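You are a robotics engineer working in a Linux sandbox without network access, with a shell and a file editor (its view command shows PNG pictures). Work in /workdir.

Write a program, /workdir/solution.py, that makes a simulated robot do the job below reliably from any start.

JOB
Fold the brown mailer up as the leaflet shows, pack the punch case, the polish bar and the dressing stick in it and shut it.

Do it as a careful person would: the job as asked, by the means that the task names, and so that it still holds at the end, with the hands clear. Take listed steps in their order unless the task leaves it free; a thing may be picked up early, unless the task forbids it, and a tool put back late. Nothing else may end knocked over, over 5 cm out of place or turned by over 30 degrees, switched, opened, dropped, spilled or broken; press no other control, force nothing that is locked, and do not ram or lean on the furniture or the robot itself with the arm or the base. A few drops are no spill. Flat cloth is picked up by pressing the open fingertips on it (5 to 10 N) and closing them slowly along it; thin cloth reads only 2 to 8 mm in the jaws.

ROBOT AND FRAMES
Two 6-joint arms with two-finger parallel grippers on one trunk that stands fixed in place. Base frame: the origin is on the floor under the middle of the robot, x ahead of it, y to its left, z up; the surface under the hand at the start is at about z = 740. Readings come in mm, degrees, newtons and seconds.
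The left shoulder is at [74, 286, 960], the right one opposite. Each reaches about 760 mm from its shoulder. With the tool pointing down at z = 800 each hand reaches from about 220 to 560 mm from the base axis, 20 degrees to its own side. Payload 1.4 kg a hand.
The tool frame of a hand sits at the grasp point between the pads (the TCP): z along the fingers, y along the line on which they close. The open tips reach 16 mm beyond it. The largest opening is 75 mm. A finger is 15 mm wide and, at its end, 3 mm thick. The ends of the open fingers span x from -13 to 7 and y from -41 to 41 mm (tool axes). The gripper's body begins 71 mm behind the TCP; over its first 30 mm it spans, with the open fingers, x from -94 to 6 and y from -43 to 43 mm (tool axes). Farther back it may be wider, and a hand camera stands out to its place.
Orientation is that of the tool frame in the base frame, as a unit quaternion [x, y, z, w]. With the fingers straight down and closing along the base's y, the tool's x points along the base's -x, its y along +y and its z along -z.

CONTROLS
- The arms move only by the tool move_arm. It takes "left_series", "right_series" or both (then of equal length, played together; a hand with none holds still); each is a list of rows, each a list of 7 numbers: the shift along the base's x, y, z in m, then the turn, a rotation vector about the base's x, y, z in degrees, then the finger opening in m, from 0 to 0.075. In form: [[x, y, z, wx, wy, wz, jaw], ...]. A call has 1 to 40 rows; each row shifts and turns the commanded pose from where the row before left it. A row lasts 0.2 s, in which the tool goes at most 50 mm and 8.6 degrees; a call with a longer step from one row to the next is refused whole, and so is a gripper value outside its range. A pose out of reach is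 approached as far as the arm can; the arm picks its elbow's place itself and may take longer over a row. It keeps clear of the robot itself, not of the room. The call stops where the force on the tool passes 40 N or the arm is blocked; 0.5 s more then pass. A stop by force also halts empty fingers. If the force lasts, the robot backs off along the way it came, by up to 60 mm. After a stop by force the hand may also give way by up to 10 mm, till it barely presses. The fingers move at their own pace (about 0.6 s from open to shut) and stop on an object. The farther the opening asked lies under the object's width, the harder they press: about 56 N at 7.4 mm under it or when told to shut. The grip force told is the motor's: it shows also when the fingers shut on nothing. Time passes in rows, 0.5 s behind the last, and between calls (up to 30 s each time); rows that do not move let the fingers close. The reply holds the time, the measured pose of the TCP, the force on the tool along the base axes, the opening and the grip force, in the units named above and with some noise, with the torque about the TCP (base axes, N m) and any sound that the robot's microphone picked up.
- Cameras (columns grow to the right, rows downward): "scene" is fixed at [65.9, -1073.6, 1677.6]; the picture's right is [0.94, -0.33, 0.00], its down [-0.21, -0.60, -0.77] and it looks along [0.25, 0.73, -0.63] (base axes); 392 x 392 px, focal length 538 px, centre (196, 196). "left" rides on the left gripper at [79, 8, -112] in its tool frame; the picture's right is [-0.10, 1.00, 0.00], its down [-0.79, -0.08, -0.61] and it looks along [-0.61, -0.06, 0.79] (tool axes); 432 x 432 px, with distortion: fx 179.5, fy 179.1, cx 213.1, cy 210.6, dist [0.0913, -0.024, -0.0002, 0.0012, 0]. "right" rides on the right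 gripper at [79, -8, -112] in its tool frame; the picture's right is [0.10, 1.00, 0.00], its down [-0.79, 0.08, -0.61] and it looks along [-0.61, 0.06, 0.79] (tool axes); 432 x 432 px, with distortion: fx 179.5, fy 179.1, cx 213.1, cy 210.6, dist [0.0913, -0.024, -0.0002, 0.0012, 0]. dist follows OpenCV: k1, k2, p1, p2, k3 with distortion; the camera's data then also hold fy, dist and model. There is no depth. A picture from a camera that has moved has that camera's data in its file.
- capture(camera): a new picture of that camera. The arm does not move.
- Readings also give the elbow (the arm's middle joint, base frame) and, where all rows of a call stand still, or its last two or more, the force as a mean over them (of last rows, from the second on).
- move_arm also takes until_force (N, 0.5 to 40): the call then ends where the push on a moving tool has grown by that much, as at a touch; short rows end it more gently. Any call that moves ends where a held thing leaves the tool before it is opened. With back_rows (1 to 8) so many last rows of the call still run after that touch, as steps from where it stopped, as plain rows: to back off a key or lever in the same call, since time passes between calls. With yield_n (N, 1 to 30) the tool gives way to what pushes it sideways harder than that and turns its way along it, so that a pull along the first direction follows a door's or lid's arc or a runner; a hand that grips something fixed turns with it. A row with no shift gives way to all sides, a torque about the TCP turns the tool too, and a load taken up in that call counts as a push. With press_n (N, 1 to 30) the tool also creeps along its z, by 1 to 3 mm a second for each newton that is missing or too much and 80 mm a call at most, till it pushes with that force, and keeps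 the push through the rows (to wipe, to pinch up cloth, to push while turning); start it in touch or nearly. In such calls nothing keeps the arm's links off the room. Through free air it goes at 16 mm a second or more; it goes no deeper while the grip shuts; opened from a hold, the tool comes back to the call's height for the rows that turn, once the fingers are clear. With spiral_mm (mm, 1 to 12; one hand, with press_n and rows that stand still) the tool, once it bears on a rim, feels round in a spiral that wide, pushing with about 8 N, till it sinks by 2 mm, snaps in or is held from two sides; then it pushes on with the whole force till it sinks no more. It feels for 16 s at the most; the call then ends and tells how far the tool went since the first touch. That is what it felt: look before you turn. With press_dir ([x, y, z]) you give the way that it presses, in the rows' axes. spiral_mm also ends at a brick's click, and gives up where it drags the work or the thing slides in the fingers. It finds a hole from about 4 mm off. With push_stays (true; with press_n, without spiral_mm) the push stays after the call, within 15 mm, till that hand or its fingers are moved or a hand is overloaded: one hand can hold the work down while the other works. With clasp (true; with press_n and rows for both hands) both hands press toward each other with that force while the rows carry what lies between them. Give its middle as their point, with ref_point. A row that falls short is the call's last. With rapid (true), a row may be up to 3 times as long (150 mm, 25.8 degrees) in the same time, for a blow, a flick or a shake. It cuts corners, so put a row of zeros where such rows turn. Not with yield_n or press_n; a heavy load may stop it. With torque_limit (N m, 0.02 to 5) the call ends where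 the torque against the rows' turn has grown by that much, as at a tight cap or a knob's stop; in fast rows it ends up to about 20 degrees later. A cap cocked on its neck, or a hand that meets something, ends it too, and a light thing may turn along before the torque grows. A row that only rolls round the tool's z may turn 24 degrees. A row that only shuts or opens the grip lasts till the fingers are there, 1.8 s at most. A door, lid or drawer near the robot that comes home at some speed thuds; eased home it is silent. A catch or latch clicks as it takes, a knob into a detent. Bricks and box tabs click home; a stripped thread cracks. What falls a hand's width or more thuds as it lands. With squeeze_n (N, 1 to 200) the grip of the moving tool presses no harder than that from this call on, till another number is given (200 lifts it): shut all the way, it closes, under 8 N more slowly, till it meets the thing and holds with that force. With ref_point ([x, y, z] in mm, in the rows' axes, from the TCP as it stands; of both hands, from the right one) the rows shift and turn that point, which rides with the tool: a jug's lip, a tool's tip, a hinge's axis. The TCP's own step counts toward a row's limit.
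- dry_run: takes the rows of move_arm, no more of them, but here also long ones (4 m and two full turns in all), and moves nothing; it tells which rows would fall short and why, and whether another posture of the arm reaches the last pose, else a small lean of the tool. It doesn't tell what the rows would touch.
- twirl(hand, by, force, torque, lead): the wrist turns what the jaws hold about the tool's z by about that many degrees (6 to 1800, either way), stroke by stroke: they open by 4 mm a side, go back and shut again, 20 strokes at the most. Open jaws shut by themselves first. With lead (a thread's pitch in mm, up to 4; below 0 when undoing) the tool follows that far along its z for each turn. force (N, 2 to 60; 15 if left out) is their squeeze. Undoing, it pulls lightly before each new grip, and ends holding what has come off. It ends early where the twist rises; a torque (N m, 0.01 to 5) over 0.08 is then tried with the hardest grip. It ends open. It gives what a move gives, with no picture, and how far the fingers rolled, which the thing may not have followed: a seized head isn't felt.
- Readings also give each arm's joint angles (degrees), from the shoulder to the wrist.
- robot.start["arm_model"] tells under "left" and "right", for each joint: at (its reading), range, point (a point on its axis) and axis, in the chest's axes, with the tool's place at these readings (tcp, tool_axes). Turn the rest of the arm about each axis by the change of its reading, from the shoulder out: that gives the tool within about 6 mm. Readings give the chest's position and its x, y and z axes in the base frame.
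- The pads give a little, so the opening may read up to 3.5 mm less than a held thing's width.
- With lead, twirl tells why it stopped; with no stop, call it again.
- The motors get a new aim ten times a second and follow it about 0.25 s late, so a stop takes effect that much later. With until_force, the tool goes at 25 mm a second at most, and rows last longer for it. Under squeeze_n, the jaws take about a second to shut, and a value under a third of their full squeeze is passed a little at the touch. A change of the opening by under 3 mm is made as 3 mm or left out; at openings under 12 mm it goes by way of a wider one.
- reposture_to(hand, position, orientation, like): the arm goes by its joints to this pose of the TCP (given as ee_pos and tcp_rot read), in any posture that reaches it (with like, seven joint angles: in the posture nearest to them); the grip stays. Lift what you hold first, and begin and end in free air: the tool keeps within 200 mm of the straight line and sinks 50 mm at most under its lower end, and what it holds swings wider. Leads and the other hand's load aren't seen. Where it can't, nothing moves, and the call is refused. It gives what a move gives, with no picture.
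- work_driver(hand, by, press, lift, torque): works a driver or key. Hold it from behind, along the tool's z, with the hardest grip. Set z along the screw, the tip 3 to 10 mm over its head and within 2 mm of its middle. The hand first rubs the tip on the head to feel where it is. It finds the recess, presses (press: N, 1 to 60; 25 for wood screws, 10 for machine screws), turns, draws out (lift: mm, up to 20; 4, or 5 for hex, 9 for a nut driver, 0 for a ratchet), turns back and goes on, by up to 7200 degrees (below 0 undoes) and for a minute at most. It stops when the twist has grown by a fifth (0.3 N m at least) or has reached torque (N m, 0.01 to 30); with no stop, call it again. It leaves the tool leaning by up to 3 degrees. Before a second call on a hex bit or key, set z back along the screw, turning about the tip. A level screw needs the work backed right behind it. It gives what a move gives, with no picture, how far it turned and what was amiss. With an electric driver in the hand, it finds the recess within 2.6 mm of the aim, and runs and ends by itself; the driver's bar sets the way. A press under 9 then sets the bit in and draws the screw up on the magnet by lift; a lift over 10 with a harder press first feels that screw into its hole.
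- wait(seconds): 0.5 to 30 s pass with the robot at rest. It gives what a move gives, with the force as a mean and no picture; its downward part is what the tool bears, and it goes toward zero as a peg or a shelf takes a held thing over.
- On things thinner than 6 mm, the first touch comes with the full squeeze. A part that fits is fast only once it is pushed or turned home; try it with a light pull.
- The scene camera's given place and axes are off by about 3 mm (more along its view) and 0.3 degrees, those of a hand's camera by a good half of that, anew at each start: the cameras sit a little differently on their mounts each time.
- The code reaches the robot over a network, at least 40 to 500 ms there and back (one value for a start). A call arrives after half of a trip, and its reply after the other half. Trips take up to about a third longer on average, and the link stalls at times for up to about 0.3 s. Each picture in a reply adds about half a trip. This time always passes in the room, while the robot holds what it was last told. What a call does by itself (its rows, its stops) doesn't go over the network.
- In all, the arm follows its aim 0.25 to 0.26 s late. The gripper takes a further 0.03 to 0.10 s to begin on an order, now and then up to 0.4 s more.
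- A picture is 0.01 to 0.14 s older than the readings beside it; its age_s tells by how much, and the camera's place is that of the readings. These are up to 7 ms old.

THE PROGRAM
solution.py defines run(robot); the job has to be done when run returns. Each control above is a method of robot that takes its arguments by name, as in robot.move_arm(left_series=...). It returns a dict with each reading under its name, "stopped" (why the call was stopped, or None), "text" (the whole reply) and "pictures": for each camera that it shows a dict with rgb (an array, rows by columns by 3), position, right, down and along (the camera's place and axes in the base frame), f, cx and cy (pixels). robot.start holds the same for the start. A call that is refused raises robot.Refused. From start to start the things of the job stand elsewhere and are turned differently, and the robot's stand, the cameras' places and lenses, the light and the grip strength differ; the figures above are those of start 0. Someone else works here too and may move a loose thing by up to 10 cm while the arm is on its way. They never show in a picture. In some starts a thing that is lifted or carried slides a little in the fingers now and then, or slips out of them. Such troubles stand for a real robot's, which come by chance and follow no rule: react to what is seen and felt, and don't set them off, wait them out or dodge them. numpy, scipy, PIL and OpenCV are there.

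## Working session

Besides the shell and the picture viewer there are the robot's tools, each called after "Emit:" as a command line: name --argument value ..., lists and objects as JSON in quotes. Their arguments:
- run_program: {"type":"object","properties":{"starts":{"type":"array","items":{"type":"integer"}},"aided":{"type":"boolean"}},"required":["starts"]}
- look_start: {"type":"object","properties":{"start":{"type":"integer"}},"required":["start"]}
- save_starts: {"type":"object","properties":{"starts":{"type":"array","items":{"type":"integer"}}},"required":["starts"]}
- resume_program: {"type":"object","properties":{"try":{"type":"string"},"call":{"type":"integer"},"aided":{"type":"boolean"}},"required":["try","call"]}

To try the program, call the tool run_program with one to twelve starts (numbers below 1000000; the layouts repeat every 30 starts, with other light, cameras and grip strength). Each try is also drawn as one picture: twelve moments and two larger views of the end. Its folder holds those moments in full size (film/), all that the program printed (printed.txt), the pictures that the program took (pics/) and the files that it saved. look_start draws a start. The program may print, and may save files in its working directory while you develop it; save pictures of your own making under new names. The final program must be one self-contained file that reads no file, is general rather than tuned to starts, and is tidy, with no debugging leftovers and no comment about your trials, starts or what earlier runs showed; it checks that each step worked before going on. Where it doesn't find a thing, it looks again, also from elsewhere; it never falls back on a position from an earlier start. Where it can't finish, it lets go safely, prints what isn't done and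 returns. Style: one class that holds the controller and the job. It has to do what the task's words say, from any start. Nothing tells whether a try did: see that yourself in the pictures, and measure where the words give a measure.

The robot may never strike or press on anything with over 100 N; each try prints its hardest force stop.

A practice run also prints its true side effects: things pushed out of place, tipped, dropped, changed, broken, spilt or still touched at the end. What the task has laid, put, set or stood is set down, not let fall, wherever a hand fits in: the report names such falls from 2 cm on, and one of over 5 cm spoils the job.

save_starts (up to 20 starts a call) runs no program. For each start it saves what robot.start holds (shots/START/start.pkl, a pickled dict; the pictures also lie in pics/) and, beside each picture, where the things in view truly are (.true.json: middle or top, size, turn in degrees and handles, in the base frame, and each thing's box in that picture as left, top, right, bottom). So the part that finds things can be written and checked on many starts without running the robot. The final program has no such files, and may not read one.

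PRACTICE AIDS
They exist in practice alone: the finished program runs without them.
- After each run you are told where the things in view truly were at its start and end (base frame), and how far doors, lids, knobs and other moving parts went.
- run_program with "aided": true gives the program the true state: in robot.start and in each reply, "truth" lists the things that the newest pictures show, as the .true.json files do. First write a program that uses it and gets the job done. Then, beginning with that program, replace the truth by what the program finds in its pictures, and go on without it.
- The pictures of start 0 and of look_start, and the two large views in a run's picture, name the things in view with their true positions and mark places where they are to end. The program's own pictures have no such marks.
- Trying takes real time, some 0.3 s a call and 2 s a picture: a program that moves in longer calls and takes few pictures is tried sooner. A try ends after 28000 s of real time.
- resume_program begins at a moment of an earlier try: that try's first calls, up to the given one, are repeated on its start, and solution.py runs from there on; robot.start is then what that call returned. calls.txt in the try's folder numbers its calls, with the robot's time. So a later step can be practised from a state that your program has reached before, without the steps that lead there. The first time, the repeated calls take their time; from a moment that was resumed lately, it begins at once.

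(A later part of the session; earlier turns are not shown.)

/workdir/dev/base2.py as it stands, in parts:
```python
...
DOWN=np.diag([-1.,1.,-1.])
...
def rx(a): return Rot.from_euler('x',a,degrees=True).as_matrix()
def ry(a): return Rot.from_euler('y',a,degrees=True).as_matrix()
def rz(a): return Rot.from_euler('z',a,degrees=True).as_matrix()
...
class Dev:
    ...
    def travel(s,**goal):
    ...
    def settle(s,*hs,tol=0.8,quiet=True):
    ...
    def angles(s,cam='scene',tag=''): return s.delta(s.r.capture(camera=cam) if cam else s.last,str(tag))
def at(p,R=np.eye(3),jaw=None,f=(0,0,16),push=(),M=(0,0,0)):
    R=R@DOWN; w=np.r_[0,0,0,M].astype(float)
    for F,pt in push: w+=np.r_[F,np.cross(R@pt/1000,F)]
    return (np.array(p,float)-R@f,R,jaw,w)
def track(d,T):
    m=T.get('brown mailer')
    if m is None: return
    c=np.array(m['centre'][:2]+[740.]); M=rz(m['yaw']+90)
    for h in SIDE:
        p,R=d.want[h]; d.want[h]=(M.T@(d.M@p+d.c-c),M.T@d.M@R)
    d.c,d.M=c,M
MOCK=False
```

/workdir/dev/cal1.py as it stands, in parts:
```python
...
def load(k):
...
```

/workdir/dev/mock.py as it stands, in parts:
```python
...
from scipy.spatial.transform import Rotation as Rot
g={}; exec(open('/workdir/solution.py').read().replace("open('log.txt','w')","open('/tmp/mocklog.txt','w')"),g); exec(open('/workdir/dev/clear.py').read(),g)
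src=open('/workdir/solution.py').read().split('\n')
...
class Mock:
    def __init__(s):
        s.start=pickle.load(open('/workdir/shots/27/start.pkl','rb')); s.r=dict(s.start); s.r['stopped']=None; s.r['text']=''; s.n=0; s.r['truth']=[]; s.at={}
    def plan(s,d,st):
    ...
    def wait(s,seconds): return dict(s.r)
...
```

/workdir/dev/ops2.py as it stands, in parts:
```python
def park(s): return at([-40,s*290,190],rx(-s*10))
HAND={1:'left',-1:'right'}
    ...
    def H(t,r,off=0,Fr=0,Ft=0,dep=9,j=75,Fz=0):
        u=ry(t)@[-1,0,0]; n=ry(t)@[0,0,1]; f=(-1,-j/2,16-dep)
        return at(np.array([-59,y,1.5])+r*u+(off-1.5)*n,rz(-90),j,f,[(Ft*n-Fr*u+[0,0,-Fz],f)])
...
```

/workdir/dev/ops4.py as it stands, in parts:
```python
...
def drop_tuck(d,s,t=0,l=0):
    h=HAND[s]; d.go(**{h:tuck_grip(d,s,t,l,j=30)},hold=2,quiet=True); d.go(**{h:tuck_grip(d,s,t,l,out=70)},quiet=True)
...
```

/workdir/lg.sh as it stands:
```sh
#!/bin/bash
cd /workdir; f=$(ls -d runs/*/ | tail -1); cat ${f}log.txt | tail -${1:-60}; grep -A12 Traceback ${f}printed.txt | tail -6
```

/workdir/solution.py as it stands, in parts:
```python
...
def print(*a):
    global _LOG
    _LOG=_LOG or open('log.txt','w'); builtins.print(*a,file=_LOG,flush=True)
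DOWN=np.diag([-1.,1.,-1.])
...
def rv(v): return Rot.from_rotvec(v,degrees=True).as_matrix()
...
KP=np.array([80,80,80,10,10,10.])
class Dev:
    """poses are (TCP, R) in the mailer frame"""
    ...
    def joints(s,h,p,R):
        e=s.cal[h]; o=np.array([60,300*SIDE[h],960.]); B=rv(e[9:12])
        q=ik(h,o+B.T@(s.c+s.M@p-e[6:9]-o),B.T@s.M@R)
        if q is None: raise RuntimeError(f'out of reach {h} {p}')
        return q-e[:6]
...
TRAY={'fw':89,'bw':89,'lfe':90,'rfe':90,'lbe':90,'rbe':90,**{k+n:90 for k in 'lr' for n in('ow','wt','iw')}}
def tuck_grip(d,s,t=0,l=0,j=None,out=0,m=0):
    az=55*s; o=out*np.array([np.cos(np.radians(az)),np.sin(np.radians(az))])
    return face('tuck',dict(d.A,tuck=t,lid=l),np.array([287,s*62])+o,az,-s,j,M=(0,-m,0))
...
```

```bash
cd /workdir && cat runs/069_start27/log.txt | cut -c1-150 | head -50; echo; cat runs/067_start27/log.txt | cut -c1-150 | head -70
```

```text
   > 755  bw=89.2 fw=89.5 llw=96.1 low=89.7 lwt=82.4 l=-1.6 rbe=89.5 riw=98.7 rlw=96.9 rwt=80.7 m=[383, 6, 741, 1, 0]
t760.6 r tip[ 26.2 -61.7 198. ] err[-1.7  0.9 -0.1] [ 0.3 -0.7 -0. ] F[-0.9, -1.5, 3.5] jaw 2.0 
   > 761  l=0.1 tf=78.6 m=[387, 8, 741, 1, 0]
   > 761 bent row=89.7
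   > 764  tf=42.5
   > 765  tf=40.4
   > 766 free 
t779.5 l tip[ 33.5 -19.6 238.7] err[0.1 1.6 2.6] [-0.2 -0.1  0.1] F[4.7, -4.0, 2.3] jaw 0.0 
t779.5 r tip[ 67.6 -30.4  46. ] err[-1.  -0.4 -5.9] [-0.   1.1  0.2] F[11.6, -0.6, -4.0] jaw 0.0 
   > 780 (0, 40, 55, 2) rfe=89.5
t782.9 l tip[-24.6 -19.3 180.2] err[9.8 1.9 9. ] [-1.4 -2.3  0.8] F[1.9, -1.4, 2.9] jaw 0.0 
t782.9 r tip[ 63.2 -28.8  47.8] err[-5.3  1.1 -4.2] [0. 2. 0.] F[-10.8, -0.9, 2.9] jaw 0.0 
   > 783  bw=91.1 l=13.7 tf=85.6
   > 783 (22, 85) 
t785.5 l tip[-22.8 -18.9 146.8] err[10.9  2.2 15.8] [-1.  -3.4  1.1] F[-1.9, 2.3, 7.5] jaw 0.0 
t785.5 r tip[ 62.9 -28.3  49. ] err[-5.6  1.7 -3. ] [0.1 2.2 0. ] F[3.4, 1.1, -1.0] jaw 0.0 
   > 786  l=19.3 tf=114.5
   > 786 (32, 114) 
t788.1 l tip[-43.  -14.8  94.8] err[4.2 6.  0.4] [ 0.2 -1.1  1.3] F[-0.2, -1.7, 1.5] jaw 0.0 
t788.1 r tip[ 59.7 -28.4  49. ] err[-8.5  1.6 -2.9] [-0.2  3.2  0.2] F[-7.7, -1.5, 2.8] jaw 0.0 
   > 788  l=14.9 tf=63.9 m=[384, 9, 741, 0, 0]
   > 788 (52, 115) 
t790.7 l tip[-38.7 -12.8  87.4] err[11.3  8.   6.2] [-0.4 -2.8  2.1] F[0.0, -0.5, 1.4] jaw 0.0 
t790.7 r tip[ 55.  -28.4  48.9] err[-13.    1.6  -3.2] [-0.2  4.5  0.3] F[-2.5, -1.3, 0.1] jaw 0.0 
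   > 791  m=[380, 10, 741, -1, 0]
   > 791 (64, 113, 46) 
t793.0 l tip[-75.3 -11.4 158.2] err[ 0.3 -0.2  2.4] [-0.5 -0.5  0. ] F[-0.1, -0.3, -2.6] jaw 0.0 
t793.0 r tip[ 77. -30.  48.] err[-1.6 -0.1 -3.8] [0.6 0.7 0.2] F[-5.0, -0.3, 1.6] jaw 0.0 
   > 793 off 
   > 796  bw=87.6 l=2.9 tf=76.2
t798.8 l tip[-42.1   7.8  76.8] err[-10.3   6.6  -6.6] [ 0.9  1.7 -0. ] F[-0.4, 1.0, 3.4] jaw 0.0 
   > 799  l=16.2 tf=103.0
   > 799 88 lfe=89.5 liw=96.8
t801.2 l tip[-52.8  13.3  60.9] err[-20.1  11.7 -17.3] [ 2.7  3.5 -0.5] F[-0.2, -3.2, 4.0] jaw 0.0 
   > 801  l=23.3 tf=111.0
   > 801 pressed 
t803.3 l tip[-38.2   4.9  80.7] err[-6.5  3.8  0.6] [0.6 0.5 0.4] F[-4.2, 2.9, -0.3] jaw 0.0 
   > 803  l=14.2 tf=100.6
   > 803 eased 
t805.0 l tip[-31.5   2.4 132.1] err[-0.9  1.5  1.9] [ 0.  -0.4 -0.1] F[-0.7, 0.4, -2.5] jaw 0.0 
   > 805  l=10.6 tf=60.0
   > 805 free 
   > 811  tf=63.6

   > 755  bw=89.2 fw=89.5 llw=96.1 lwt=82.4 l=-1.6 rbe=89.5 riw=98.7 rlw=96.9 row=89.7 rwt=80.7 m=[383, 6, 741, 1, 0]
t760.6 r tip[ 26.7 -61.2 197.6] err[-1.2  1.4 -0.6] [ 0.4 -1.1 -0.2] F[-0.8, -1.9, 4.6] jaw 2.0 
   > 761  l=0.2 tf=79.0 m=[388, 9, 741, 1, 0]
   > 761 bent 
   > 763  tf=46.0
   > 765  tf=40.4
   > 766 free 
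   > 778  lbe=89.5
   > 779 (0, 45, 3, 10) rfe=89.5
t782.1 l tip[  3.2   7.6 198.7] err[9.9 3.1 8.7] [ 0.3 -2.   1.8] F[3.8, -0.9, 3.8] jaw 0.0 
t782.1 r tip[ 60.5 -39.5 118.3] err[-1.6  1.8 -6.1] [ 0.4  0.8 -0.6] F[5.4, 0.9, -0.9] jaw 0.0 
   > 782  bw=91.0 l=10.0 tf=63.2
   > 782 (12, 82, 0, 6) 
t785.3 l tip[  4.8   6.5 173.1] err[17.2  2.1 17.3] [-0.5 -3.8  2.6] F[-1.4, 1.6, 6.1] jaw 0.0 
t785.3 r tip[ 47.4 -40.2 116.7] err[-1.2  1.1 -5.2] [ 0.3  1.  -0.6] F[-1.8, 0.0, 0.5] jaw 0.0 
   > 785  liw=97.0 l=11.9 tf=111.7
   > 785 (20, 116) 
t788.6 l tip[-11.6  -1.3 156.6] err[31.5 -5.3 46.6] [-5.5 -8.3  4.3] F[-7.4, 5.1, 12.8] jaw 0.0 
t788.6 r tip[ 41.  -42.8 110.5] err[12.2 -1.6 -0.8] [ 0.5 -2.3 -1.9] F[10.1, -0.6, 1.3] jaw 0.0 
   > 789  l=26.4 tf=114.5 m=[392, 3, 741, -1, 0]
   > 789 (50, 117) 
t791.8 l tip[-40.    8.9  92. ] err[15.2  4.2 10.8] [-0.3 -2.9  3.5] F[-1.2, 1.0, 2.0] jaw 0.0 
t791.8 r tip[ 33.8 -44.3 102.7] err[12.9 -3.1  0.3] [ 0.5 -2.3 -1.9] F[4.5, -1.5, 3.0] jaw 0.0 
   > 792  l=47.9 m=[399, 0, 741, -4, 0]
   > 792 (65, 110) 
t794.2 l tip[-108.4   45.9  142.2] err[-2.3  1.6  1.5] [ 0.5 -0.1 -0. ] F[1.7, -3.0, -1.3] jaw 0.0 
t794.2 r tip[ 24.5 -43.8  96.5] err[ 5.3 -2.6 -3.9] [ 0.3 -0.9 -1.6] F[3.8, -1.5, 4.8] jaw 0.0 
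   > 794  l=58.5 tf=67.1 m=[394, 0, 741, -5, 0]
   > 794 off 
t797.3 r tip[ 19.9 -43.3  80.8] err[ 7.  -2.  -4.2] [ 0.1 -0.6 -1.6] F[4.3, -3.1, 7.7] jaw 0.0 
   > 797  l=84.3 tf=62.1
   > 797 88 
t800.0 r tip[ 17.2 -39.8  77.7] err[ 4.8  1.6 -4.7] [-0.1 -1.  -1. ] F[1.9, -1.1, 12.7] jaw 0.0 
   > 800  tf=55.9
   > 800 pressed 
t802.0 r tip[ 11.  -36.3  86. ] err[-1.2  4.6  2.2] [ 2.2  1.  -0.9] F[5.9, 0.0, 0.6] jaw 0.0 
   > 802  l=81.9
   > 802 eased 
t804.0 r tip[ 10.6 -37.7 132.6] err[-2.3  3.5 -0.9] [ 1.   0.8 -0.3] F[-6.4, -0.8, -0.1] jaw 0.0 
   > 804  l=51.5
   > 804 free 
   > 808  low=89.7
```

```bash
cd /workdir && cat > v/ml.py <<'E'
import pickle,re
src=open('solution.py').read().replace("open('log.txt','w')","open('/tmp/x.txt','w')"); exec(src)
class Rb: start=pickle.load(open('shots/27/start.pkl','rb'))
d=Dev(Rb,c=(383,6),yaw=1); d.A=dict(TRAY)
L=[l for l in open('runs/070_start27/log.txt') if ' r tip' in l]
for l,line in zip((0,6,12,18,24,30,36,44,52,40,20,0,10,20,30),L):
    m=re.search(r'err\[(.*?)\] \[(.*?)\]',line); e=np.array(m[1].split(),float); r=np.array(m[2].split(),float)
    p,R=tuck_grip(d,-1,0,l)[:2]; q=d.joints('right',p,R); qa=d.joints('right',p+e,rv(r)@R); dq=d.joints('right',*tuck_grip(d,-1,0,l+1)[:2])-q
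    tau=KP*np.radians(q-qa); builtins.print(l,q,np.round(q-qa,2).tolist(),np.round(dq,2).tolist(),round(tau@dq,2))
E
python3 v/ml.py
```

```text
0 [ 16.8  24.7  83.4  50.3  36.4 -63.6] [-0.14, -0.01, -0.03, 0.27, -0.18, 0.04] [0.2, -1.42, 2.13, -1.79, 0.33, 0.15] -0.22
6 [ 18.1  16.6  95.5  39.9  38.5 -62.8] [-0.18, 0.56, -0.9, 1.17, -0.29, -0.08] [0.23, -1.28, 1.9, -1.67, 0.37, 0.11] -3.81
12 [ 19.6   9.2 106.5  30.1  40.8 -62.2] [-0.04, 0.2, -0.43, 1.2, -0.27, 0.01] [0.27, -1.16, 1.75, -1.59, 0.42, 0.07] -1.73
18 [ 21.3   2.5 116.8  20.7  43.4 -61.9] [-0.07, 0.16, -0.33, 1.55, -0.51, 0.09] [0.31, -1.05, 1.64, -1.55, 0.47, 0.03] -1.49
24 [ 23.3  -3.5 126.4  11.4  46.4 -61.8] [0.02, -0.13, 0.13, 1.53, -0.57, 0.05] [0.36, -0.92, 1.55, -1.54, 0.52, -0.02] -0.0
30 [ 25.5  -8.6 135.5   2.2  49.7 -62.1] [-0.07, 0.28, -0.31, 1.8, -0.7, 0.13] [0.41, -0.77, 1.48, -1.56, 0.58, -0.08] -1.55
36 [ 28.1 -12.8 144.2  -7.4  53.3 -62.7] [-0.2, 0.37, -0.16, 1.45, -0.96, -0.03] [0.46, -0.57, 1.41, -1.65, 0.64, -0.14] -1.25
44 [ 32.  -16.  155.1 -21.3  58.7 -64.1] [0.03, 0.34, -0.15, 2.17, -0.86, 0.45] [0.52, -0.12, 1.31, -1.93, 0.71, -0.23] -1.16
52 [ 36.3 -14.2 165.1 -38.8  64.6 -66.4] [-0.08, 0.15, -0.54, 2.9, -0.95, 0.8] [0.57, 0.78, 1.17, -2.62, 0.75, -0.34] -2.29
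40 [ 30.  -14.8 149.7 -14.1  55.9 -63.3] [-0.18, 0.23, -0.39, 1.61, -0.76, -0.08] [0.49, -0.38, 1.36, -1.75, 0.68, -0.19] -1.56
20 [ 21.9   0.5 120.   17.6  44.4 -61.8] [0.05, 0.46, -0.8, 1.07, -0.2, -0.41] [0.33, -1.01, 1.61, -1.54, 0.49, 0.01] -2.73
0 [ 16.8  24.7  83.4  50.3  36.4 -63.6] [0.03, -0.01, -0.02, -0.1, 0.05, -0.68] [0.2, -1.42, 2.13, -1.79, 0.33, 0.15] -0.02
10 [ 19.1  11.6 103.   33.3  40.  -62.4] [-0.11, 0.52, -0.85, 1.14, -0.27, -0.66] [0.26, -1.2, 1.8, -1.61, 0.4, 0.09] -3.37
20 [ 21.9   0.5 120.   17.6  44.4 -61.8] [-0.06, 0.34, -0.54, 1.0, -0.19, -0.25] [0.33, -1.01, 1.61, -1.54, 0.49, 0.01] -2.0
30 [ 25.5  -8.6 135.5   2.2  49.7 -62.1] [-0.05, 0.34, -0.3, 0.97, -0.26, -0.1] [0.41, -0.77, 1.48, -1.56, 0.58, -0.08] -1.31
```

```bash
cd /workdir
cat > dev/ops5.py <<'E'
def wall_holder(d,s,N=12):
    h=HAND[s]; R=rx(-s*45); H=lambda z,N=0,y=96:at([-10,s*y,z],R,0,(-1,0,16),[([0,0,-N],(-1,0,16))])
    d.travel(**{h:H(120,y=135)}); d.go(**{h:H(86)},v=15,quiet=True); d.settle(h,quiet=None); d.go(**{h:[H(77),H(77,N)]},v=4,hold=1,quiet=True)
    return lambda:d.go(**{h:[H(77),H(120,y=135)]},quiet=True)
def shut(d,Y=-15,r2=48,r1=42):
    Mt=lambda t:np.interp(t,[40,79,114],[0,0.25,0.28]); Ml=lambda l:np.interp(l,[0,13,60,90],[0,0.25,0.3,0.4])
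    free=wall_holder(d,1)
    d.go(right=[tuck_grip(d,-1,t,-2,m=0.25*min(1,t/14)) for t in np.linspace(0,80,10)],hold=1); d.angles('left','bent')
    d.go(right=[tuck_grip(d,-1,t,0,m=Mt(t)) for t in (70,55,42)],quiet=True); drop_tuck(d,-1,42); d.angles('left','free'); d.A.update(tuck=40)
    O=np.array([59,Y,74.2]); un=lambda a:np.array([-np.sin(np.radians(a)),0,np.cos(np.radians(a))])
    def ends(l,t): X=O+115*un(l); return X-r1*un(l)+1.5*un(l-90),X+r2*un(l+t)+1.5*un(l+t-90)
    def pin(l,t,lean,off=0):
        Fn=Mt(t)/r2*1000; Ft=(Ml(l)-Fn*(r2+115*np.cos(np.radians(t)))/1000)/0.115/np.sin(np.radians(t)); f=(-1,-37.5,16)
        return at(ends(l,t)[1]+off*un(l+t-90),ry(-lean)@rz(90),75,f,[(Fn*un(l+t+90)+Ft*un(l+t),f)])
    def fork(l,t,under=0,Fr=4):
        P1,P2=ends(l,t); v=P1-P2; w=np.linalg.norm(v); c=(P1+P2)/2; u=(c-O)/np.linalg.norm(c-O); f=(-1,0,16)
        return at(c,ry(-np.degrees(np.arctan2(v[2],v[0])))@rz(90),w-under,f,[(np.array([-u[2],0,u[0]])*Ml(l)/np.linalg.norm(c-O)*1000-Fr*u,f)])
    def lid(l,lean,F=None,off=0):
        f=(-1,37.5,16); F=Ml(l)/(115-r1)*1000 if F is None else F
        return at(ends(l,90)[0]+off*un(l-90),ry(-lean)@rz(90),75,f,[(F*un(l+90),f)])
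    def go(P,l,t,**k): d.A.update(lid=l,tuck=t); d.go(right=P,**k); d.angles('left',(l,t))
    d.travel(right=[at([-20,-140,260],ry(-20)@rx(25)@rz(50),75),pin(0,40,18,30)]); go(pin(0,40,18,2),0,40,v=10)
    go([pin(7,50,15),pin(14,59,10),pin(26,64,2),pin(33,74,-4)],33,74,n=3)
    go([fork(36,85),fork(40,100,2)],40,100,n=3,squeeze_n=10)
    go([fork(44,114,6)],44,114,n=3,hold=2)
    go([fork(52,114,6),fork(58,114,6)],58,114,n=3)
    go([fork(64,114,6),fork(68,114,6)],68,114,n=3)
    go([lid(70,30)],70,100,n=4,squeeze_n=200)
    go([lid(80,15,6),lid(88,5,7)],88,92,n=3)
    go(lid(90,5,12),90,90,n=3,hold=2)
    go(lid(90,5,0),90,90,n=3); go(lid(90,5,0,50),90,90); free()
    d.travel(left=park(1),right=park(-1)); d.angles(); d.r.wait(seconds=20); d.angles()
E
cat > dev/e45.py <<'E'
def run(robot):
    d=Dev(robot,c=(383,6),yaw=0); track(d,d.angles()); d.A=dict(TRAY,lwing=96,rwing=96); d.jaw['right']=0
    if MOCK: d.want['right']=tuck_grip(d,-1)[:2]
    shut(d)
E
./mk.sh dev/base2.py dev/geo.py dev/ops.py dev/ops2.py dev/ops3.py dev/ops4.py dev/ops5.py dev/e45.py && python3 dev/mock.py 383 6 1 | tail -30; python3 -c "
exec(open('dev/base2.py').read()); builtins.print(rz(90)@DOWN)"
```

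```text
[[-0. -1.  0.]
 [-1.  0.  0.]
 [ 0.  0. -1.]]
```

```bash
cd /workdir && sed -i 's/f=(-1,-37.5,16)$/f=(-1,37.5,16)/; s/f=(-1,37.5,16); F=Ml/f=(-1,-37.5,16); F=Ml/' dev/ops5.py && grep -n "37.5" dev/ops5.py | cut -c1-170 && ./mk.sh dev/base2.py dev/geo.py dev/ops.py dev/ops2.py dev/ops3.py dev/ops4.py dev/ops5.py dev/e45.py && python3 dev/mock.py 383 6 1 | tail -30
```

```text
13:        Fn=Mt(t)/r2*1000; Ft=(Ml(l)-Fn*(r2+115*np.cos(np.radians(t)))/1000)/0.115/np.sin(np.radians(t)); f=(-1,37.5,16)
19:        f=(-1,-37.5,16); F=Ml(l)/(115-r1)*1000 if F is None else FTraceback (most recent call last):
  File "/workdir/dev/mock.py", line 41, in <module>
    g['run'](Mock())
    ~~~~~~~~^^^^^^^^
  File "<string>", line 485, in run
  File "<string>", line 471, in shut
  File "<string>", line 110, in travel
TypeError: unsupported operand type(s) for -: 'NoneType' and 'float'
```

```bash
cd /workdir && python3 - <<'E'
s=open('dev/ops5.py').read()
s=s.replace("return at(ends(l,t)[1]+off*un(l+t-90),ry(-lean)@rz(90),75,f,","return at(ends(l,t)[1]+(off+0.1*max(0,20-l))*un(l+t-90),ry(-lean)@rx(max(0,20-0.7*l))@rz(90),75,f,")
s=s.replace("def shut(d,Y=-15","def shut(d,Y=-25")
open('dev/ops5.py','w').write(s)
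E
./mk.sh dev/base2.py dev/geo.py dev/ops.py dev/ops2.py dev/ops3.py dev/ops4.py dev/ops5.py dev/e45.py && python3 dev/mock.py 383 6 1 | tail -30
```

```text
(no output)
```

Emit:
resume_program --try "066_start27" --call 450 --aided true

```text
start 27: the program ran to its end; ended at 838 s after 42 calls; force stops 0; side effects: none; picture: runs/071_start27/film.png
truly, at the start (base frame, mm): brown mailer middle [372.0, 45.0, 741.0], turned -89.0 degrees; punch case middle [620.0, 321.0, 748.0], turned 93.0 degrees; brown mailer inside top [376.0, 45.0, 743.0], turned -89.0 degrees; polish bar middle [560.0, -230.0, 748.0], turned 149.0 degrees; dressing stick middle [361.0, -315.0, 748.0], turned -6.0 degrees; brown mailer right inner wall middle [376.0, -169.0, 741.0], turned to 0.0 degrees (shut 90.0, open 0.0); brown mailer right wall top middle [375.0, -130.0, 741.0], turned to 0.0 degrees (shut 90.0, open 0.0); brown mailer right outer wall middle [375.0, -90.0, 741.0], turned to -0.0 degrees (shut 90.0, open 0.0); brown mailer left front ear middle [276.0, 165.0, 741.0], turned to -0.0 degrees (shut 90.0, open 0.0); brown mailer left outer wall middle [370.0, 180.0, 741.0], turned to -0.0 degrees (shut 90.0, open 0.0); brown mailer right back ear middle [469.0, -75.0, 741.0], turned to 0.0 degrees (shut 90.0, open 0.0); brown mailer front wall middle [277.0, 43.0, 741.0], turned to -0.0 degrees (shut 90.0, open 0.0); brown mailer right front ear middle [280.0, -78.0, 741.0], turned to -0.0 degrees (shut 90.0, open 0.0); brown mailer left wall top middle [370.0, 220.0, 741.0], turned to 0.0 degrees (shut 90.0, open 0.0); brown mailer left inner wall middle [369.0, 259.0, 741.0], turned to 0.0 degrees (shut 90.0, open 0.0); brown mailer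 left back ear middle [465.0, 168.0, 741.0], turned to 0.0 degrees (shut 90.0, open 0.0)
truly, at the end (base frame, mm): brown mailer middle [373.0, 3.0, 741.0], turned -94.0 degrees; brown mailer right wall top middle [366.0, -92.0, 815.0], turned to 80.2 degrees (shut 90.0, open 0.0); brown mailer left wall top middle [380.0, 98.0, 815.0], turned to 82.5 degrees (shut 90.0, open 0.0); brown mailer right outer wall middle [366.0, -95.0, 778.0], turned to 89.7 degrees (shut 90.0, open 0.0); brown mailer right inner wall middle [366.0, -88.0, 780.0], turned to 99.2 degrees (shut 90.0, open 0.0); brown mailer right lid wing middle [369.0, -81.0, 788.0], turned to 96.7 degrees (shut 90.0, open 0.0); brown mailer left front ear middle [347.0, 100.0, 777.0], turned to 89.5 degrees (shut 90.0, open 0.0); brown mailer left outer wall middle [380.0, 101.0, 778.0], turned to 89.7 degrees (shut 90.0, open 0.0); brown mailer left inner wall middle [380.0, 94.0, 779.0], turned to 96.8 degrees (shut 90.0, open 0.0); brown mailer left lid wing middle [381.0, 87.0, 788.0], turned to 96.0 degrees (shut 90.0, open 0.0); scrap tray middle [445.0, -520.0, 755.0], turned -88.0 degrees; brown mailer lid middle [375.0, 3.0, 815.0], turned to 89.8 degrees (shut 90.0, open 0.0); brown mailer tuck flap middle [318.0, 7.0, 783.0], turned to 89.7 degrees (shut 90.0, open 0.0); brown mailer front wall middle [314.0, 7.0, 778.0], turned to 89.0 degrees (shut 90.0, open 0.0); brown mailer back wall middle [432.0, -1.0, 778.0], turned to 89.5 degrees (shut 90.0, open 0.0)
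truly, parts that move: brown mailer right inner wall turns from 90 (shut) to 0 (open) degrees: 0 at the start, 0 to 99.2 on the way, 99.2 at the end; brown mailer right wall top turns from 90 (shut) to 0 (open) degrees: 0 at the start, 0 to 80.7 on the way, 80.2 at the end; brown mailer right outer wall turns from 90 (shut) to 0 (open) degrees: -0 at the start, -0 to 89.7 on the way, 89.7 at the end; brown mailer left front ear turns from 90 (shut) to 0 (open) degrees: -0 at the start, -0 to 89.6 on the way, 89.5 at the end; brown mailer left outer wall turns from 90 (shut) to 0 (open) degrees: -0 at the start, -0 to 90 on the way, 89.7 at the end; brown mailer right back ear turns from 90 (shut) to 0 (open) degrees: 0 at the start, 0 to 89.5 on the way, 89.5 at the end; brown mailer front wall turns from 90 (shut) to 0 (open) degrees: -0 at the start, -0 to 89.8 on the way, 89 at the end; brown mailer right front ear turns from 90 (shut) to 0 (open) degrees: -0 at the start, -0 to 89.5 on the way, 89.5 at the end
```

```bash
cd /workdir && ./lg.sh 70 | cut -c1-150; grep -i "heard" -r runs/071_start27/log.txt runs/071_start27/calls.txt | head
```

```text
   > 755  bw=89.2 fw=89.5 llw=96.1 low=89.7 lwt=82.4 l=-1.6 rbe=89.5 riw=98.7 rlw=96.9 rwt=80.7 m=[383, 6, 741, 1, 0]
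t771.6 r tip[ 25.9 -63.3 197.8] err[-2.  -0.7 -0.3] [ 0.3 -0.9 -0.2] F[0.1, -2.5, 2.1] jaw 2.0 
   > 772  tf=79.9
   > 772 bent lfe=89.6
   > 774  tf=43.8
   > 776  tf=41.0
   > 777 free 
t784.5 r tip[ 66.1 -27.3 238.7] err[-2.2 -1.2 -2.1] [-0.1 -0.  -1.2] F[7.1, 4.0, 4.0] jaw 75.1 
   > 784  l=1.0
   > 784 (0, 40) row=89.7
t788.3 r tip[ -6.1 -28.9 150.3] err[ 6.1 -2.7 -5.1] [-0.7 -1.3 -0.3] F[-6.4, -4.7, 1.8] jaw 75.1 
   > 788  bw=91.0 l=32.0 tf=79.9
   > 788 (33, 74) 
t790.9 r tip[-22.7 -29.1 120.2] err[-5.4 -2.7 -8.6] [-1.4  1.7 -1. ] F[2.2, 3.6, 4.8] jaw 57.8 
   > 791  l=47.0 tf=93.5
   > 791 (40, 100) 
t793.3 r tip[-23.5 -29.5 107.8] err[ -7.5  -3.2 -12.5] [-0.8  1.9 -1.1] F[-0.5, 1.7, 3.6] jaw 45.2 
   > 793  l=55.8 tf=111.4
   > 793 (44, 114) 
t795.9 r tip[-29.7 -29.7  87.9] err[ -4.9  -3.5 -12.9] [-0.3  1.4 -1.1] F[0.1, 3.9, 3.1] jaw 45.2 
   > 796  l=69.7
   > 796 (58, 114) 
t798.5 r tip[-30.4 -29.6  82.7] err[-2.6 -3.3 -3.4] [-0.7  0.1 -1. ] F[-4.6, 1.5, 6.6] jaw 44.5 
   > 798  bw=89.4 l=75.4
   > 798 (68, 114) 
t800.7 r tip[-29.5 -27.3  85.9] err[11.4 -1.2  3.6] [ 0.3 -3.  -1.6] F[4.9, 2.1, 4.2] jaw 73.8 
   > 801  fw=83.7 tf=98.5
   > 801 (70, 100) rfe=89.5
t803.3 r tip[-38.5 -25.3  67.8] err[12.1  0.8 -7.2] [-0.1 -2.5 -1. ] F[-1.5, -5.4, 4.8] jaw 73.8 
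   > 803  l=89.6 tf=89.2 m=[373, 3, 741, -4, 0]
   > 803 (88, 92) liw=96.9
t805.7 r tip[-39.5 -25.   66.4] err[11.4  0.9 -6.1] [ 0.5 -1.8 -0.9] F[3.2, 0.0, 12.0] jaw 73.8 
   > 806 (90, 90) 
t807.7 r tip[-36.  -24.9  69.5] err[14.6  1.  -3. ] [ 0.3 -2.9 -1. ] F[7.8, 3.4, 0.7] jaw 74.5 
   > 808  fw=85.4
   > 808 (90, 90) 
t809.6 r tip[-48.5 -28.7 120.3] err[ 2.7 -2.6 -2.1] [-0.4 -0.4 -0.5] F[-0.4, -3.1, -1.1] jaw 74.5 
   > 810  fw=89.0
   > 810 (90, 90) 
```

View /workdir/runs/071_start27/film.png

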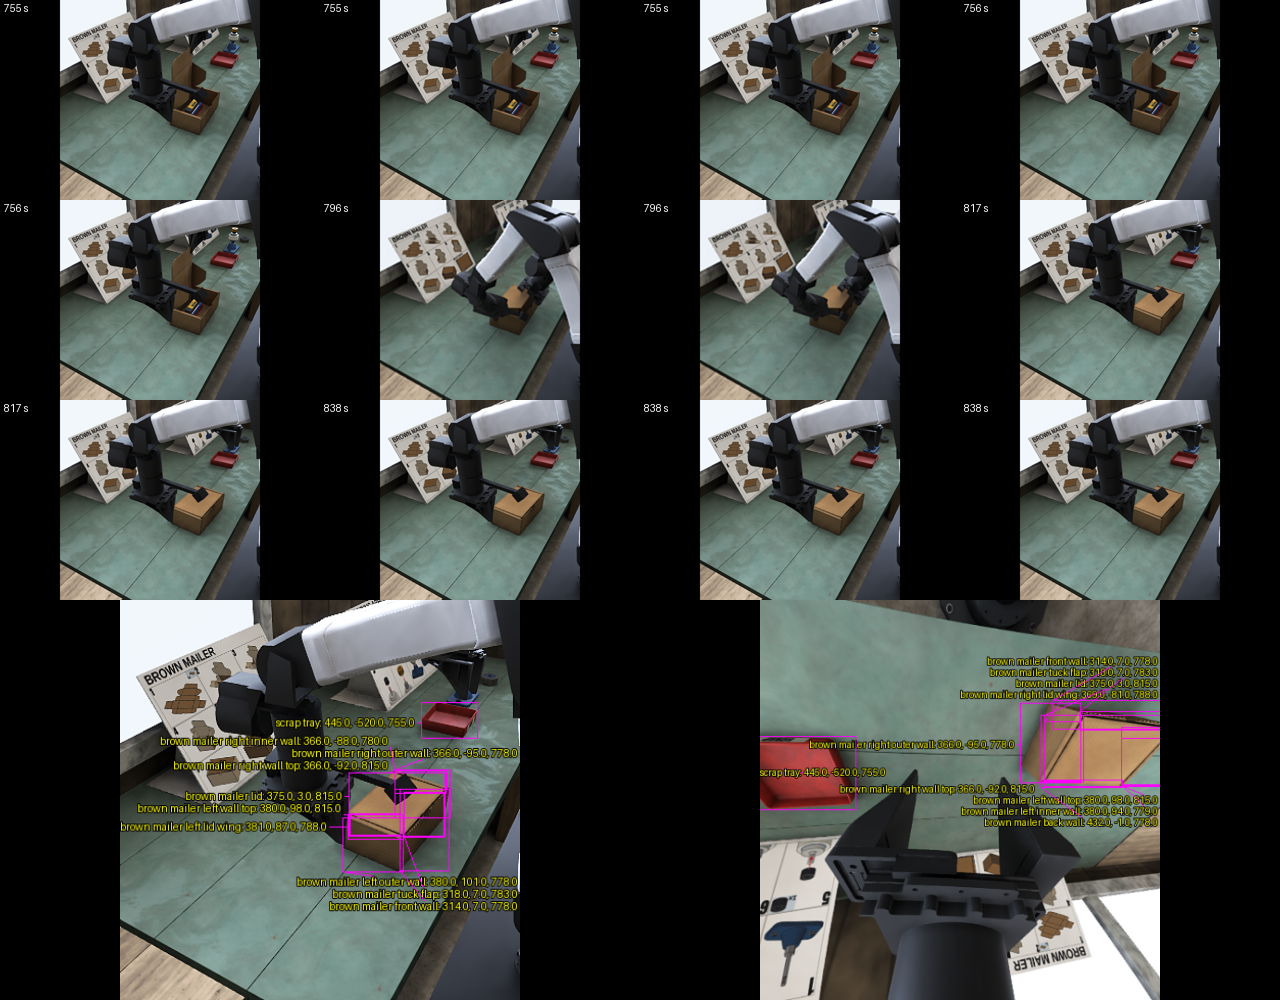

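```bash
cd /workdir
cat dev/vis0.py dev/cal0.py dev/cal2.py; ls dev v runs/013_start27 | head -120
```

```text
import cv2,numpy as np,pickle
from scipy.spatial.transform import Rotation as Rot
def project(pic,P):
    d=np.asarray(P,float)-pic['position']
    z=d@pic['along']; zz=np.maximum(z,1e-3); x=d@pic['right']/zz; y=d@pic['down']/zz
    k=pic.get('dist',np.zeros(5)); r2=np.minimum(x*x+y*y,3.2); g=1+k[0]*r2+k[1]*r2*r2
    xd=x*g+2*k[2]*x*y+k[3]*(r2+2*x*x); yd=y*g+k[2]*(r2+2*y*y)+2*k[3]*x*y
    return np.stack([pic['f']*xd+pic['cx'],pic.get('fy',pic['f'])*yd+pic['cy']],-1)
def ortho(pic,c,yaw,z,xr,yr,sc):
    xs=np.arange(xr[1],xr[0],-1/sc); ys=np.arange(yr[1],yr[0],-1/sc)
    X,Y=np.meshgrid(xs,ys,indexing='ij'); a=np.radians(yaw)
    P=np.stack([c[0]+X*np.cos(a)-Y*np.sin(a),c[1]+X*np.sin(a)+Y*np.cos(a),0*X+z],-1)
    uv=project(pic,P).astype(np.float32)
    return cv2.remap(pic['rgb'][...,::-1].copy(),uv[...,0],uv[...,1],cv2.INTER_CUBIC)
def grid(im,xr,yr,sc,step=50):
    for x in range(int(np.ceil(xr[0]/step))*step,xr[1],step):
        v=int((xr[1]-x)*sc); cv2.line(im,(0,v),(im.shape[1],v),(0,0,255),1); cv2.putText(im,str(x),(2,v-2),0,0.4,(255,255,255),1)
    for y in range(int(np.ceil(yr[0]/step))*step,yr[1],step):
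        u=int((yr[1]-y)*sc); cv2.line(im,(u,0),(u,im.shape[0]),(0,0,255),1); cv2.putText(im,str(y),(u+2,10),0,0.4,(255,255,255),1)
    return im
import sys,pickle,numpy as np,cv2
sys.path.insert(0,'dev')
from vis0 import *
from scipy.optimize import least_squares
np.set_printoptions(precision=2,suppress=True,linewidth=200)
def rz(a): return Rot.from_euler('z',a,degrees=True).as_matrix()
HALF=[[(-131.5,14),(-131.5,92)],[(-130,100),(-128,125),(-112,150),(-66,150)],[(-59,153),(-59,169)],[(-55,181),(-55,246)],[(-12,249),(12,249)],[(55,246),(55,181)],[(59,169),(59,153)],
 [(66,150),(112,150),(128,125),(130,105)],[(192,152),(220,152)],[(250,83),(285,83)],[(313,55),(313,0)]]
def samples(half,step=5):
    P=[];N=[];I=[]
    for s in (1,-1):
        k=0
        for line in half:
            for a,b in zip(line,line[1:]):
                a=np.array(a,float);b=np.array(b,float);L=np.linalg.norm(b-a);t=(b-a)/L
                for u in np.linspace(1.5,L-1.5,max(2,int(L/step))):
                    p=a+t*u; P.append([p[0],s*p[1],0]); N.append([-t[1],s*t[0],0]); I.append(k)
                k+=1
    return np.array(P),np.array(N),np.array(I)
def chroma(rgb):
    f=rgb.astype(np.float32); return (f[...,0]-f[...,1])/(f.sum(2)+20)
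def moved(pic,x):
    R=Rot.from_rotvec(x[3:],degrees=True).as_matrix(); q=dict(pic)
    q['position']=np.array(pic['position'])+x[:3]
    for k in('right','down','along'): q[k]=R@np.array(pic[k])
    return q
def samp(im,uv): 
    return cv2.remap(im,uv[...,0].astype(np.float32),uv[...,1].astype(np.float32),cv2.INTER_LINEAR,borderValue=np.nan,borderMode=cv2.BORDER_CONSTANT)
def measure(pic,P,N,rng,masks):
    P=P.copy(); away=((P-pic['position'])*N).sum(1)>0; P[:,2]+=np.where(away,3,0)
    T=np.cross(N,[0,0,1]); uv=project(pic,P); t=project(pic,P+T)-uv; n=project(pic,P+N)-uv
    m=np.stack([t[:,1],-t[:,0]],1); m/=np.linalg.norm(m,axis=1)[:,None]+1e-9; m*=np.sign((m*n).sum(1))[:,None]
    s=np.arange(-rng-4,rng+4.01,0.5); pts=uv[:,None]+s[None,:,None]*m[:,None]
    card,green,rg=[samp(x,pts) for x in masks]
    k=8; ker=np.ones(6)/6
    cs=np.cumsum(np.nan_to_num(card),1); gs=np.cumsum(np.nan_to_num(green),1)
    idx=np.arange(k,len(s)-k)
    sc=(cs[:,idx-2]-cs[:,idx-8])/6*(gs[:,idx+8]-gs[:,idx+2])/6-0.003*np.abs(s[idx])
    j=idx[sc.argmax(1)]; ok=(sc.max(1)>0.55)&((P-pic['position'])@pic['along']>0.45*np.linalg.norm(P-pic['position'],axis=1))
    off=np.zeros(len(P))
    for i in np.where(ok)[0]:
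        w=rg[i,j[i]-8:j[i]+9]; a,b=w[:3].mean(),w[-3:].mean()
        fr=np.clip((w-b)/(a-b+1e-9),-.2,1.2); off[i]=s[j[i]-8]-0.25+0.5*fr.sum()
    ok&=np.isfinite(off)
    return P[ok],(uv+off[:,None]*m)[ok],m[ok],ok,(n*m).sum(1)[ok]
def masks_of(rgb):
    f=cv2.GaussianBlur(rgb.astype(np.float32),(0,0),0.6); S=f.sum(2)+20
    a=(f[...,0]-f[...,1])/S; b=(f[...,1]-f[...,2])/S
    card=((a>0.025)&(b>0.03)&(a<0.17)).astype(np.float32); green=((a<-0.02)&(b>-0.03)&(S>110)).astype(np.float32)
    return card,green,rgb[...,0].astype(np.float32)-rgb[...,1]*0.5-rgb[...,2]*0.5
def fit(pic,c,yaw,half,x=None):
    P,N,I=samples(half); M=rz(yaw); P=P@M.T+[c[0],c[1],740]; N=N@M.T
    ms=masks_of(pic['rgb']); x=np.zeros(6) if x is None else x
    for rng in (25,15,8,4,3):
        Q,uv,m,ok,sc=measure(moved(pic,x),P,N,rng,ms)
        def f(x): return np.r_[((project(moved(pic,x),Q)-uv)*m).sum(1),x[:3]/30,x[3:]/10]
        r=least_squares(f,x,loss='cauchy',f_scale=max(0.6,rng/6)); x=r.x
    res=r.fun[:-6]
    return x,res,I[ok],sc,np.sqrt(np.diag(np.linalg.inv(r.jac.T@r.jac)))
SETS={27:('runs/013_start27/log.pkl',(372,45),1),24:('runs/013_start24/log.pkl',(322,2),4)}
if __name__=='__main__':
    out={}
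    for k,(f,c,yaw) in SETS.items():
        st,log=pickle.load(open(f,'rb')); out[k]=[]
        for h,rep,pic in log:
            x,res,I,sc,sd=fit(pic,c,yaw,HALF); out[k].append((x,res,I,sc,sd))
            if k==27: print(k,h,x,len(res),round(np.median(abs(res)),2),sd[:3])
    pickle.dump(out,open('v/cal.pkl','wb'))
from cal1 import *
Ds=pickle.load(open('v/cal1.pkl','rb')); Xs=pickle.load(open('v/cal.pkl','rb'))
# linear model: residual = r0 + Jc (x - x0) + outline + blank pose
def build(terms,pri):
    cols={}; rows=[]
    def col(n,sd): 
        if n not in cols: cols[n]=(len(cols),sd)
        return cols[n][0]
    for k,D in Ds.items():
        for n,(d,X) in enumerate(zip(D,Xs[k])):
            f=linearise(d); x0=X[0]; r0=f(x0); Jc=np.stack([(f(x0+0.01*e)-r0)/0.01 for e in np.eye(6)],1)
            pic=moved(d['pic'],x0); g=lambda dP:((project(pic,d['Q']+0.01*dP)-project(pic,d['Q']))*d['m']).sum(1)/0.01
            E={}; h=d['h']; cam=np.array(d['pic']['position'])
            for j in range(6):
                tw=Jc@np.r_[np.cross(d['ax'][j],cam-d['pts'][j])*np.pi/180,d['ax'][j]]
                for t,(fn,sd,shared) in terms.items():
                    E[col((t,j) if shared else (t,k,h,j),sd)]=tw*fn(d,j)
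                if pri: E[col(('n',k,n,j),pri)]=tw
            for i in range(3):
                E[col(('camp',k,h,i),2)]=Jc[:,:3]@d['R'][:,i]; E[col(('camr',k,h,i),0.2)]=Jc[:,3:]@d['R'][:,i]
                E[col(('basep',k,h,i),PB)]=Jc[:,i]
                e=np.eye(3)[i]; E[col(('baser',k,h,i),PR)]=Jc@np.r_[np.cross(e,cam-d['pts'][0])*np.pi/180,e]
            for i in range(2): E[col(('blank',k,i),0.4)]=g(np.eye(3)[i])
            E[col(('blank',k,2),0.3)]=g(np.cross([0,0,np.pi/180],d['Q']-d['c']))
            gn=g(d['N'])
            for i in set(d['I']): E[col(('out',i),3)]=gn*(d['I']==i)
            E[col(('px',),1)]=np.ones(len(r0))
            w=1/(0.35*np.sqrt(1+(r0/0.5)**2))*0.5
            rows.append((E,r0-Jc@x0,w,r0))
    H=np.diag([1/sd**2 for _,sd in cols.values()]); b=np.zeros(len(cols))
    for E,r,w,_ in rows:
        ix=list(E); A=np.stack(list(E.values()),1)*w[:,None]; H[np.ix_(ix,ix)]+=A.T@A; b[ix]-=A.T@(r*w)
    x=np.linalg.solve(H,b); sd=np.sqrt(np.diag(np.linalg.inv(H)))
    chi=sum((((r+np.stack(list(E.values()),1)@x[list(E)])*w)**2).sum() for E,r,w,_ in rows); pr=sum((x[i]/s)**2 for i,s in cols.values())
    ev=chi+pr+np.linalg.slogdet(H)[1]+sum(2*np.log(s) for _,s in cols.values())
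    print('chi',round(chi),'free',round(sum(((r0*w)**2).sum() for _,_,w,r0 in rows)),'evid',round(ev))
    return {n:(x[i],sd[i]) for n,(i,_) in cols.items()}
def show(S,skip=('n',)):
    G={}
    for n,v in S.items():
        if n[0] not in skip: G.setdefault(n[:-1],[]).append((n[-1],v))
    for n,v in sorted(G.items(),key=lambda t:str(t[0])): v.sort(); print(n,np.array([a for _,(a,b) in v]),'+-',np.array([b for _,(a,b) in v]))
PB=0.01;PR=0.001
T={'off':(lambda d,j:1,1.0,False),'sag':(lambda d,j:d['tau'][j],0.3,False),'lash':(lambda d,j:np.tanh(d['tau'][j]/0.1),0.3,False),'dir':(lambda d,j:d['dq'][j],0.3,False),
   'gain':(lambda d,j:(d['q'][j]-[0,40,90,40,90,0][j])/57.3,0.5,False)}
if __name__=='__main__':
    for names in (['off'],['off','sag'],['off','lash'],['off','dir'],['off','gain'],list(T)):
        for pri in (0,0.1):
            print(names,pri,end=' '); S=build({n:T[n] for n in names},pri)
    show(S)
dev:
base.py
base2.py
cal0.py
cal1.py
cal2.py
cal3.py
cal4.py
clear.py
e1.py
e10.py
e11.py
e12.py
e13.py
e14.py
e15.py
e16.py
e17.py
e18.py
e19.py
e2.py
e20.py
e21.py
e22.py
e23.py
e24.py
e25.py
e26.py
e27.py
e28.py
e29.py
e3.py
e30.py
e31.py
e32.py
e33.py
e34.py
e35.py
e36.py
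e37.py
e38.py
e39.py
e4.py
e40.py
e41.py
e42.py
e43.py
e44.py
e45.py
e5.py
e6.py
e7.py
e8.py
e9.py
f1.py
f2.py
geo.py
lag.py
mock.py
ops.py
ops2.py
ops3.py
ops4.py
ops5.py
tipfit.py
vis0.py

runs/013_start27:
calls.txt
film
film.png
log.pkl
log.txt
pics
printed.txt
solution.py

v:
a.png
all0.png
all1.png
b.png
bs.py
cal.pkl
cal1.pkl
items.py
ml.py
pl.py
s0_left.png
s0_right.png
s0_scene.png
tk.py
```

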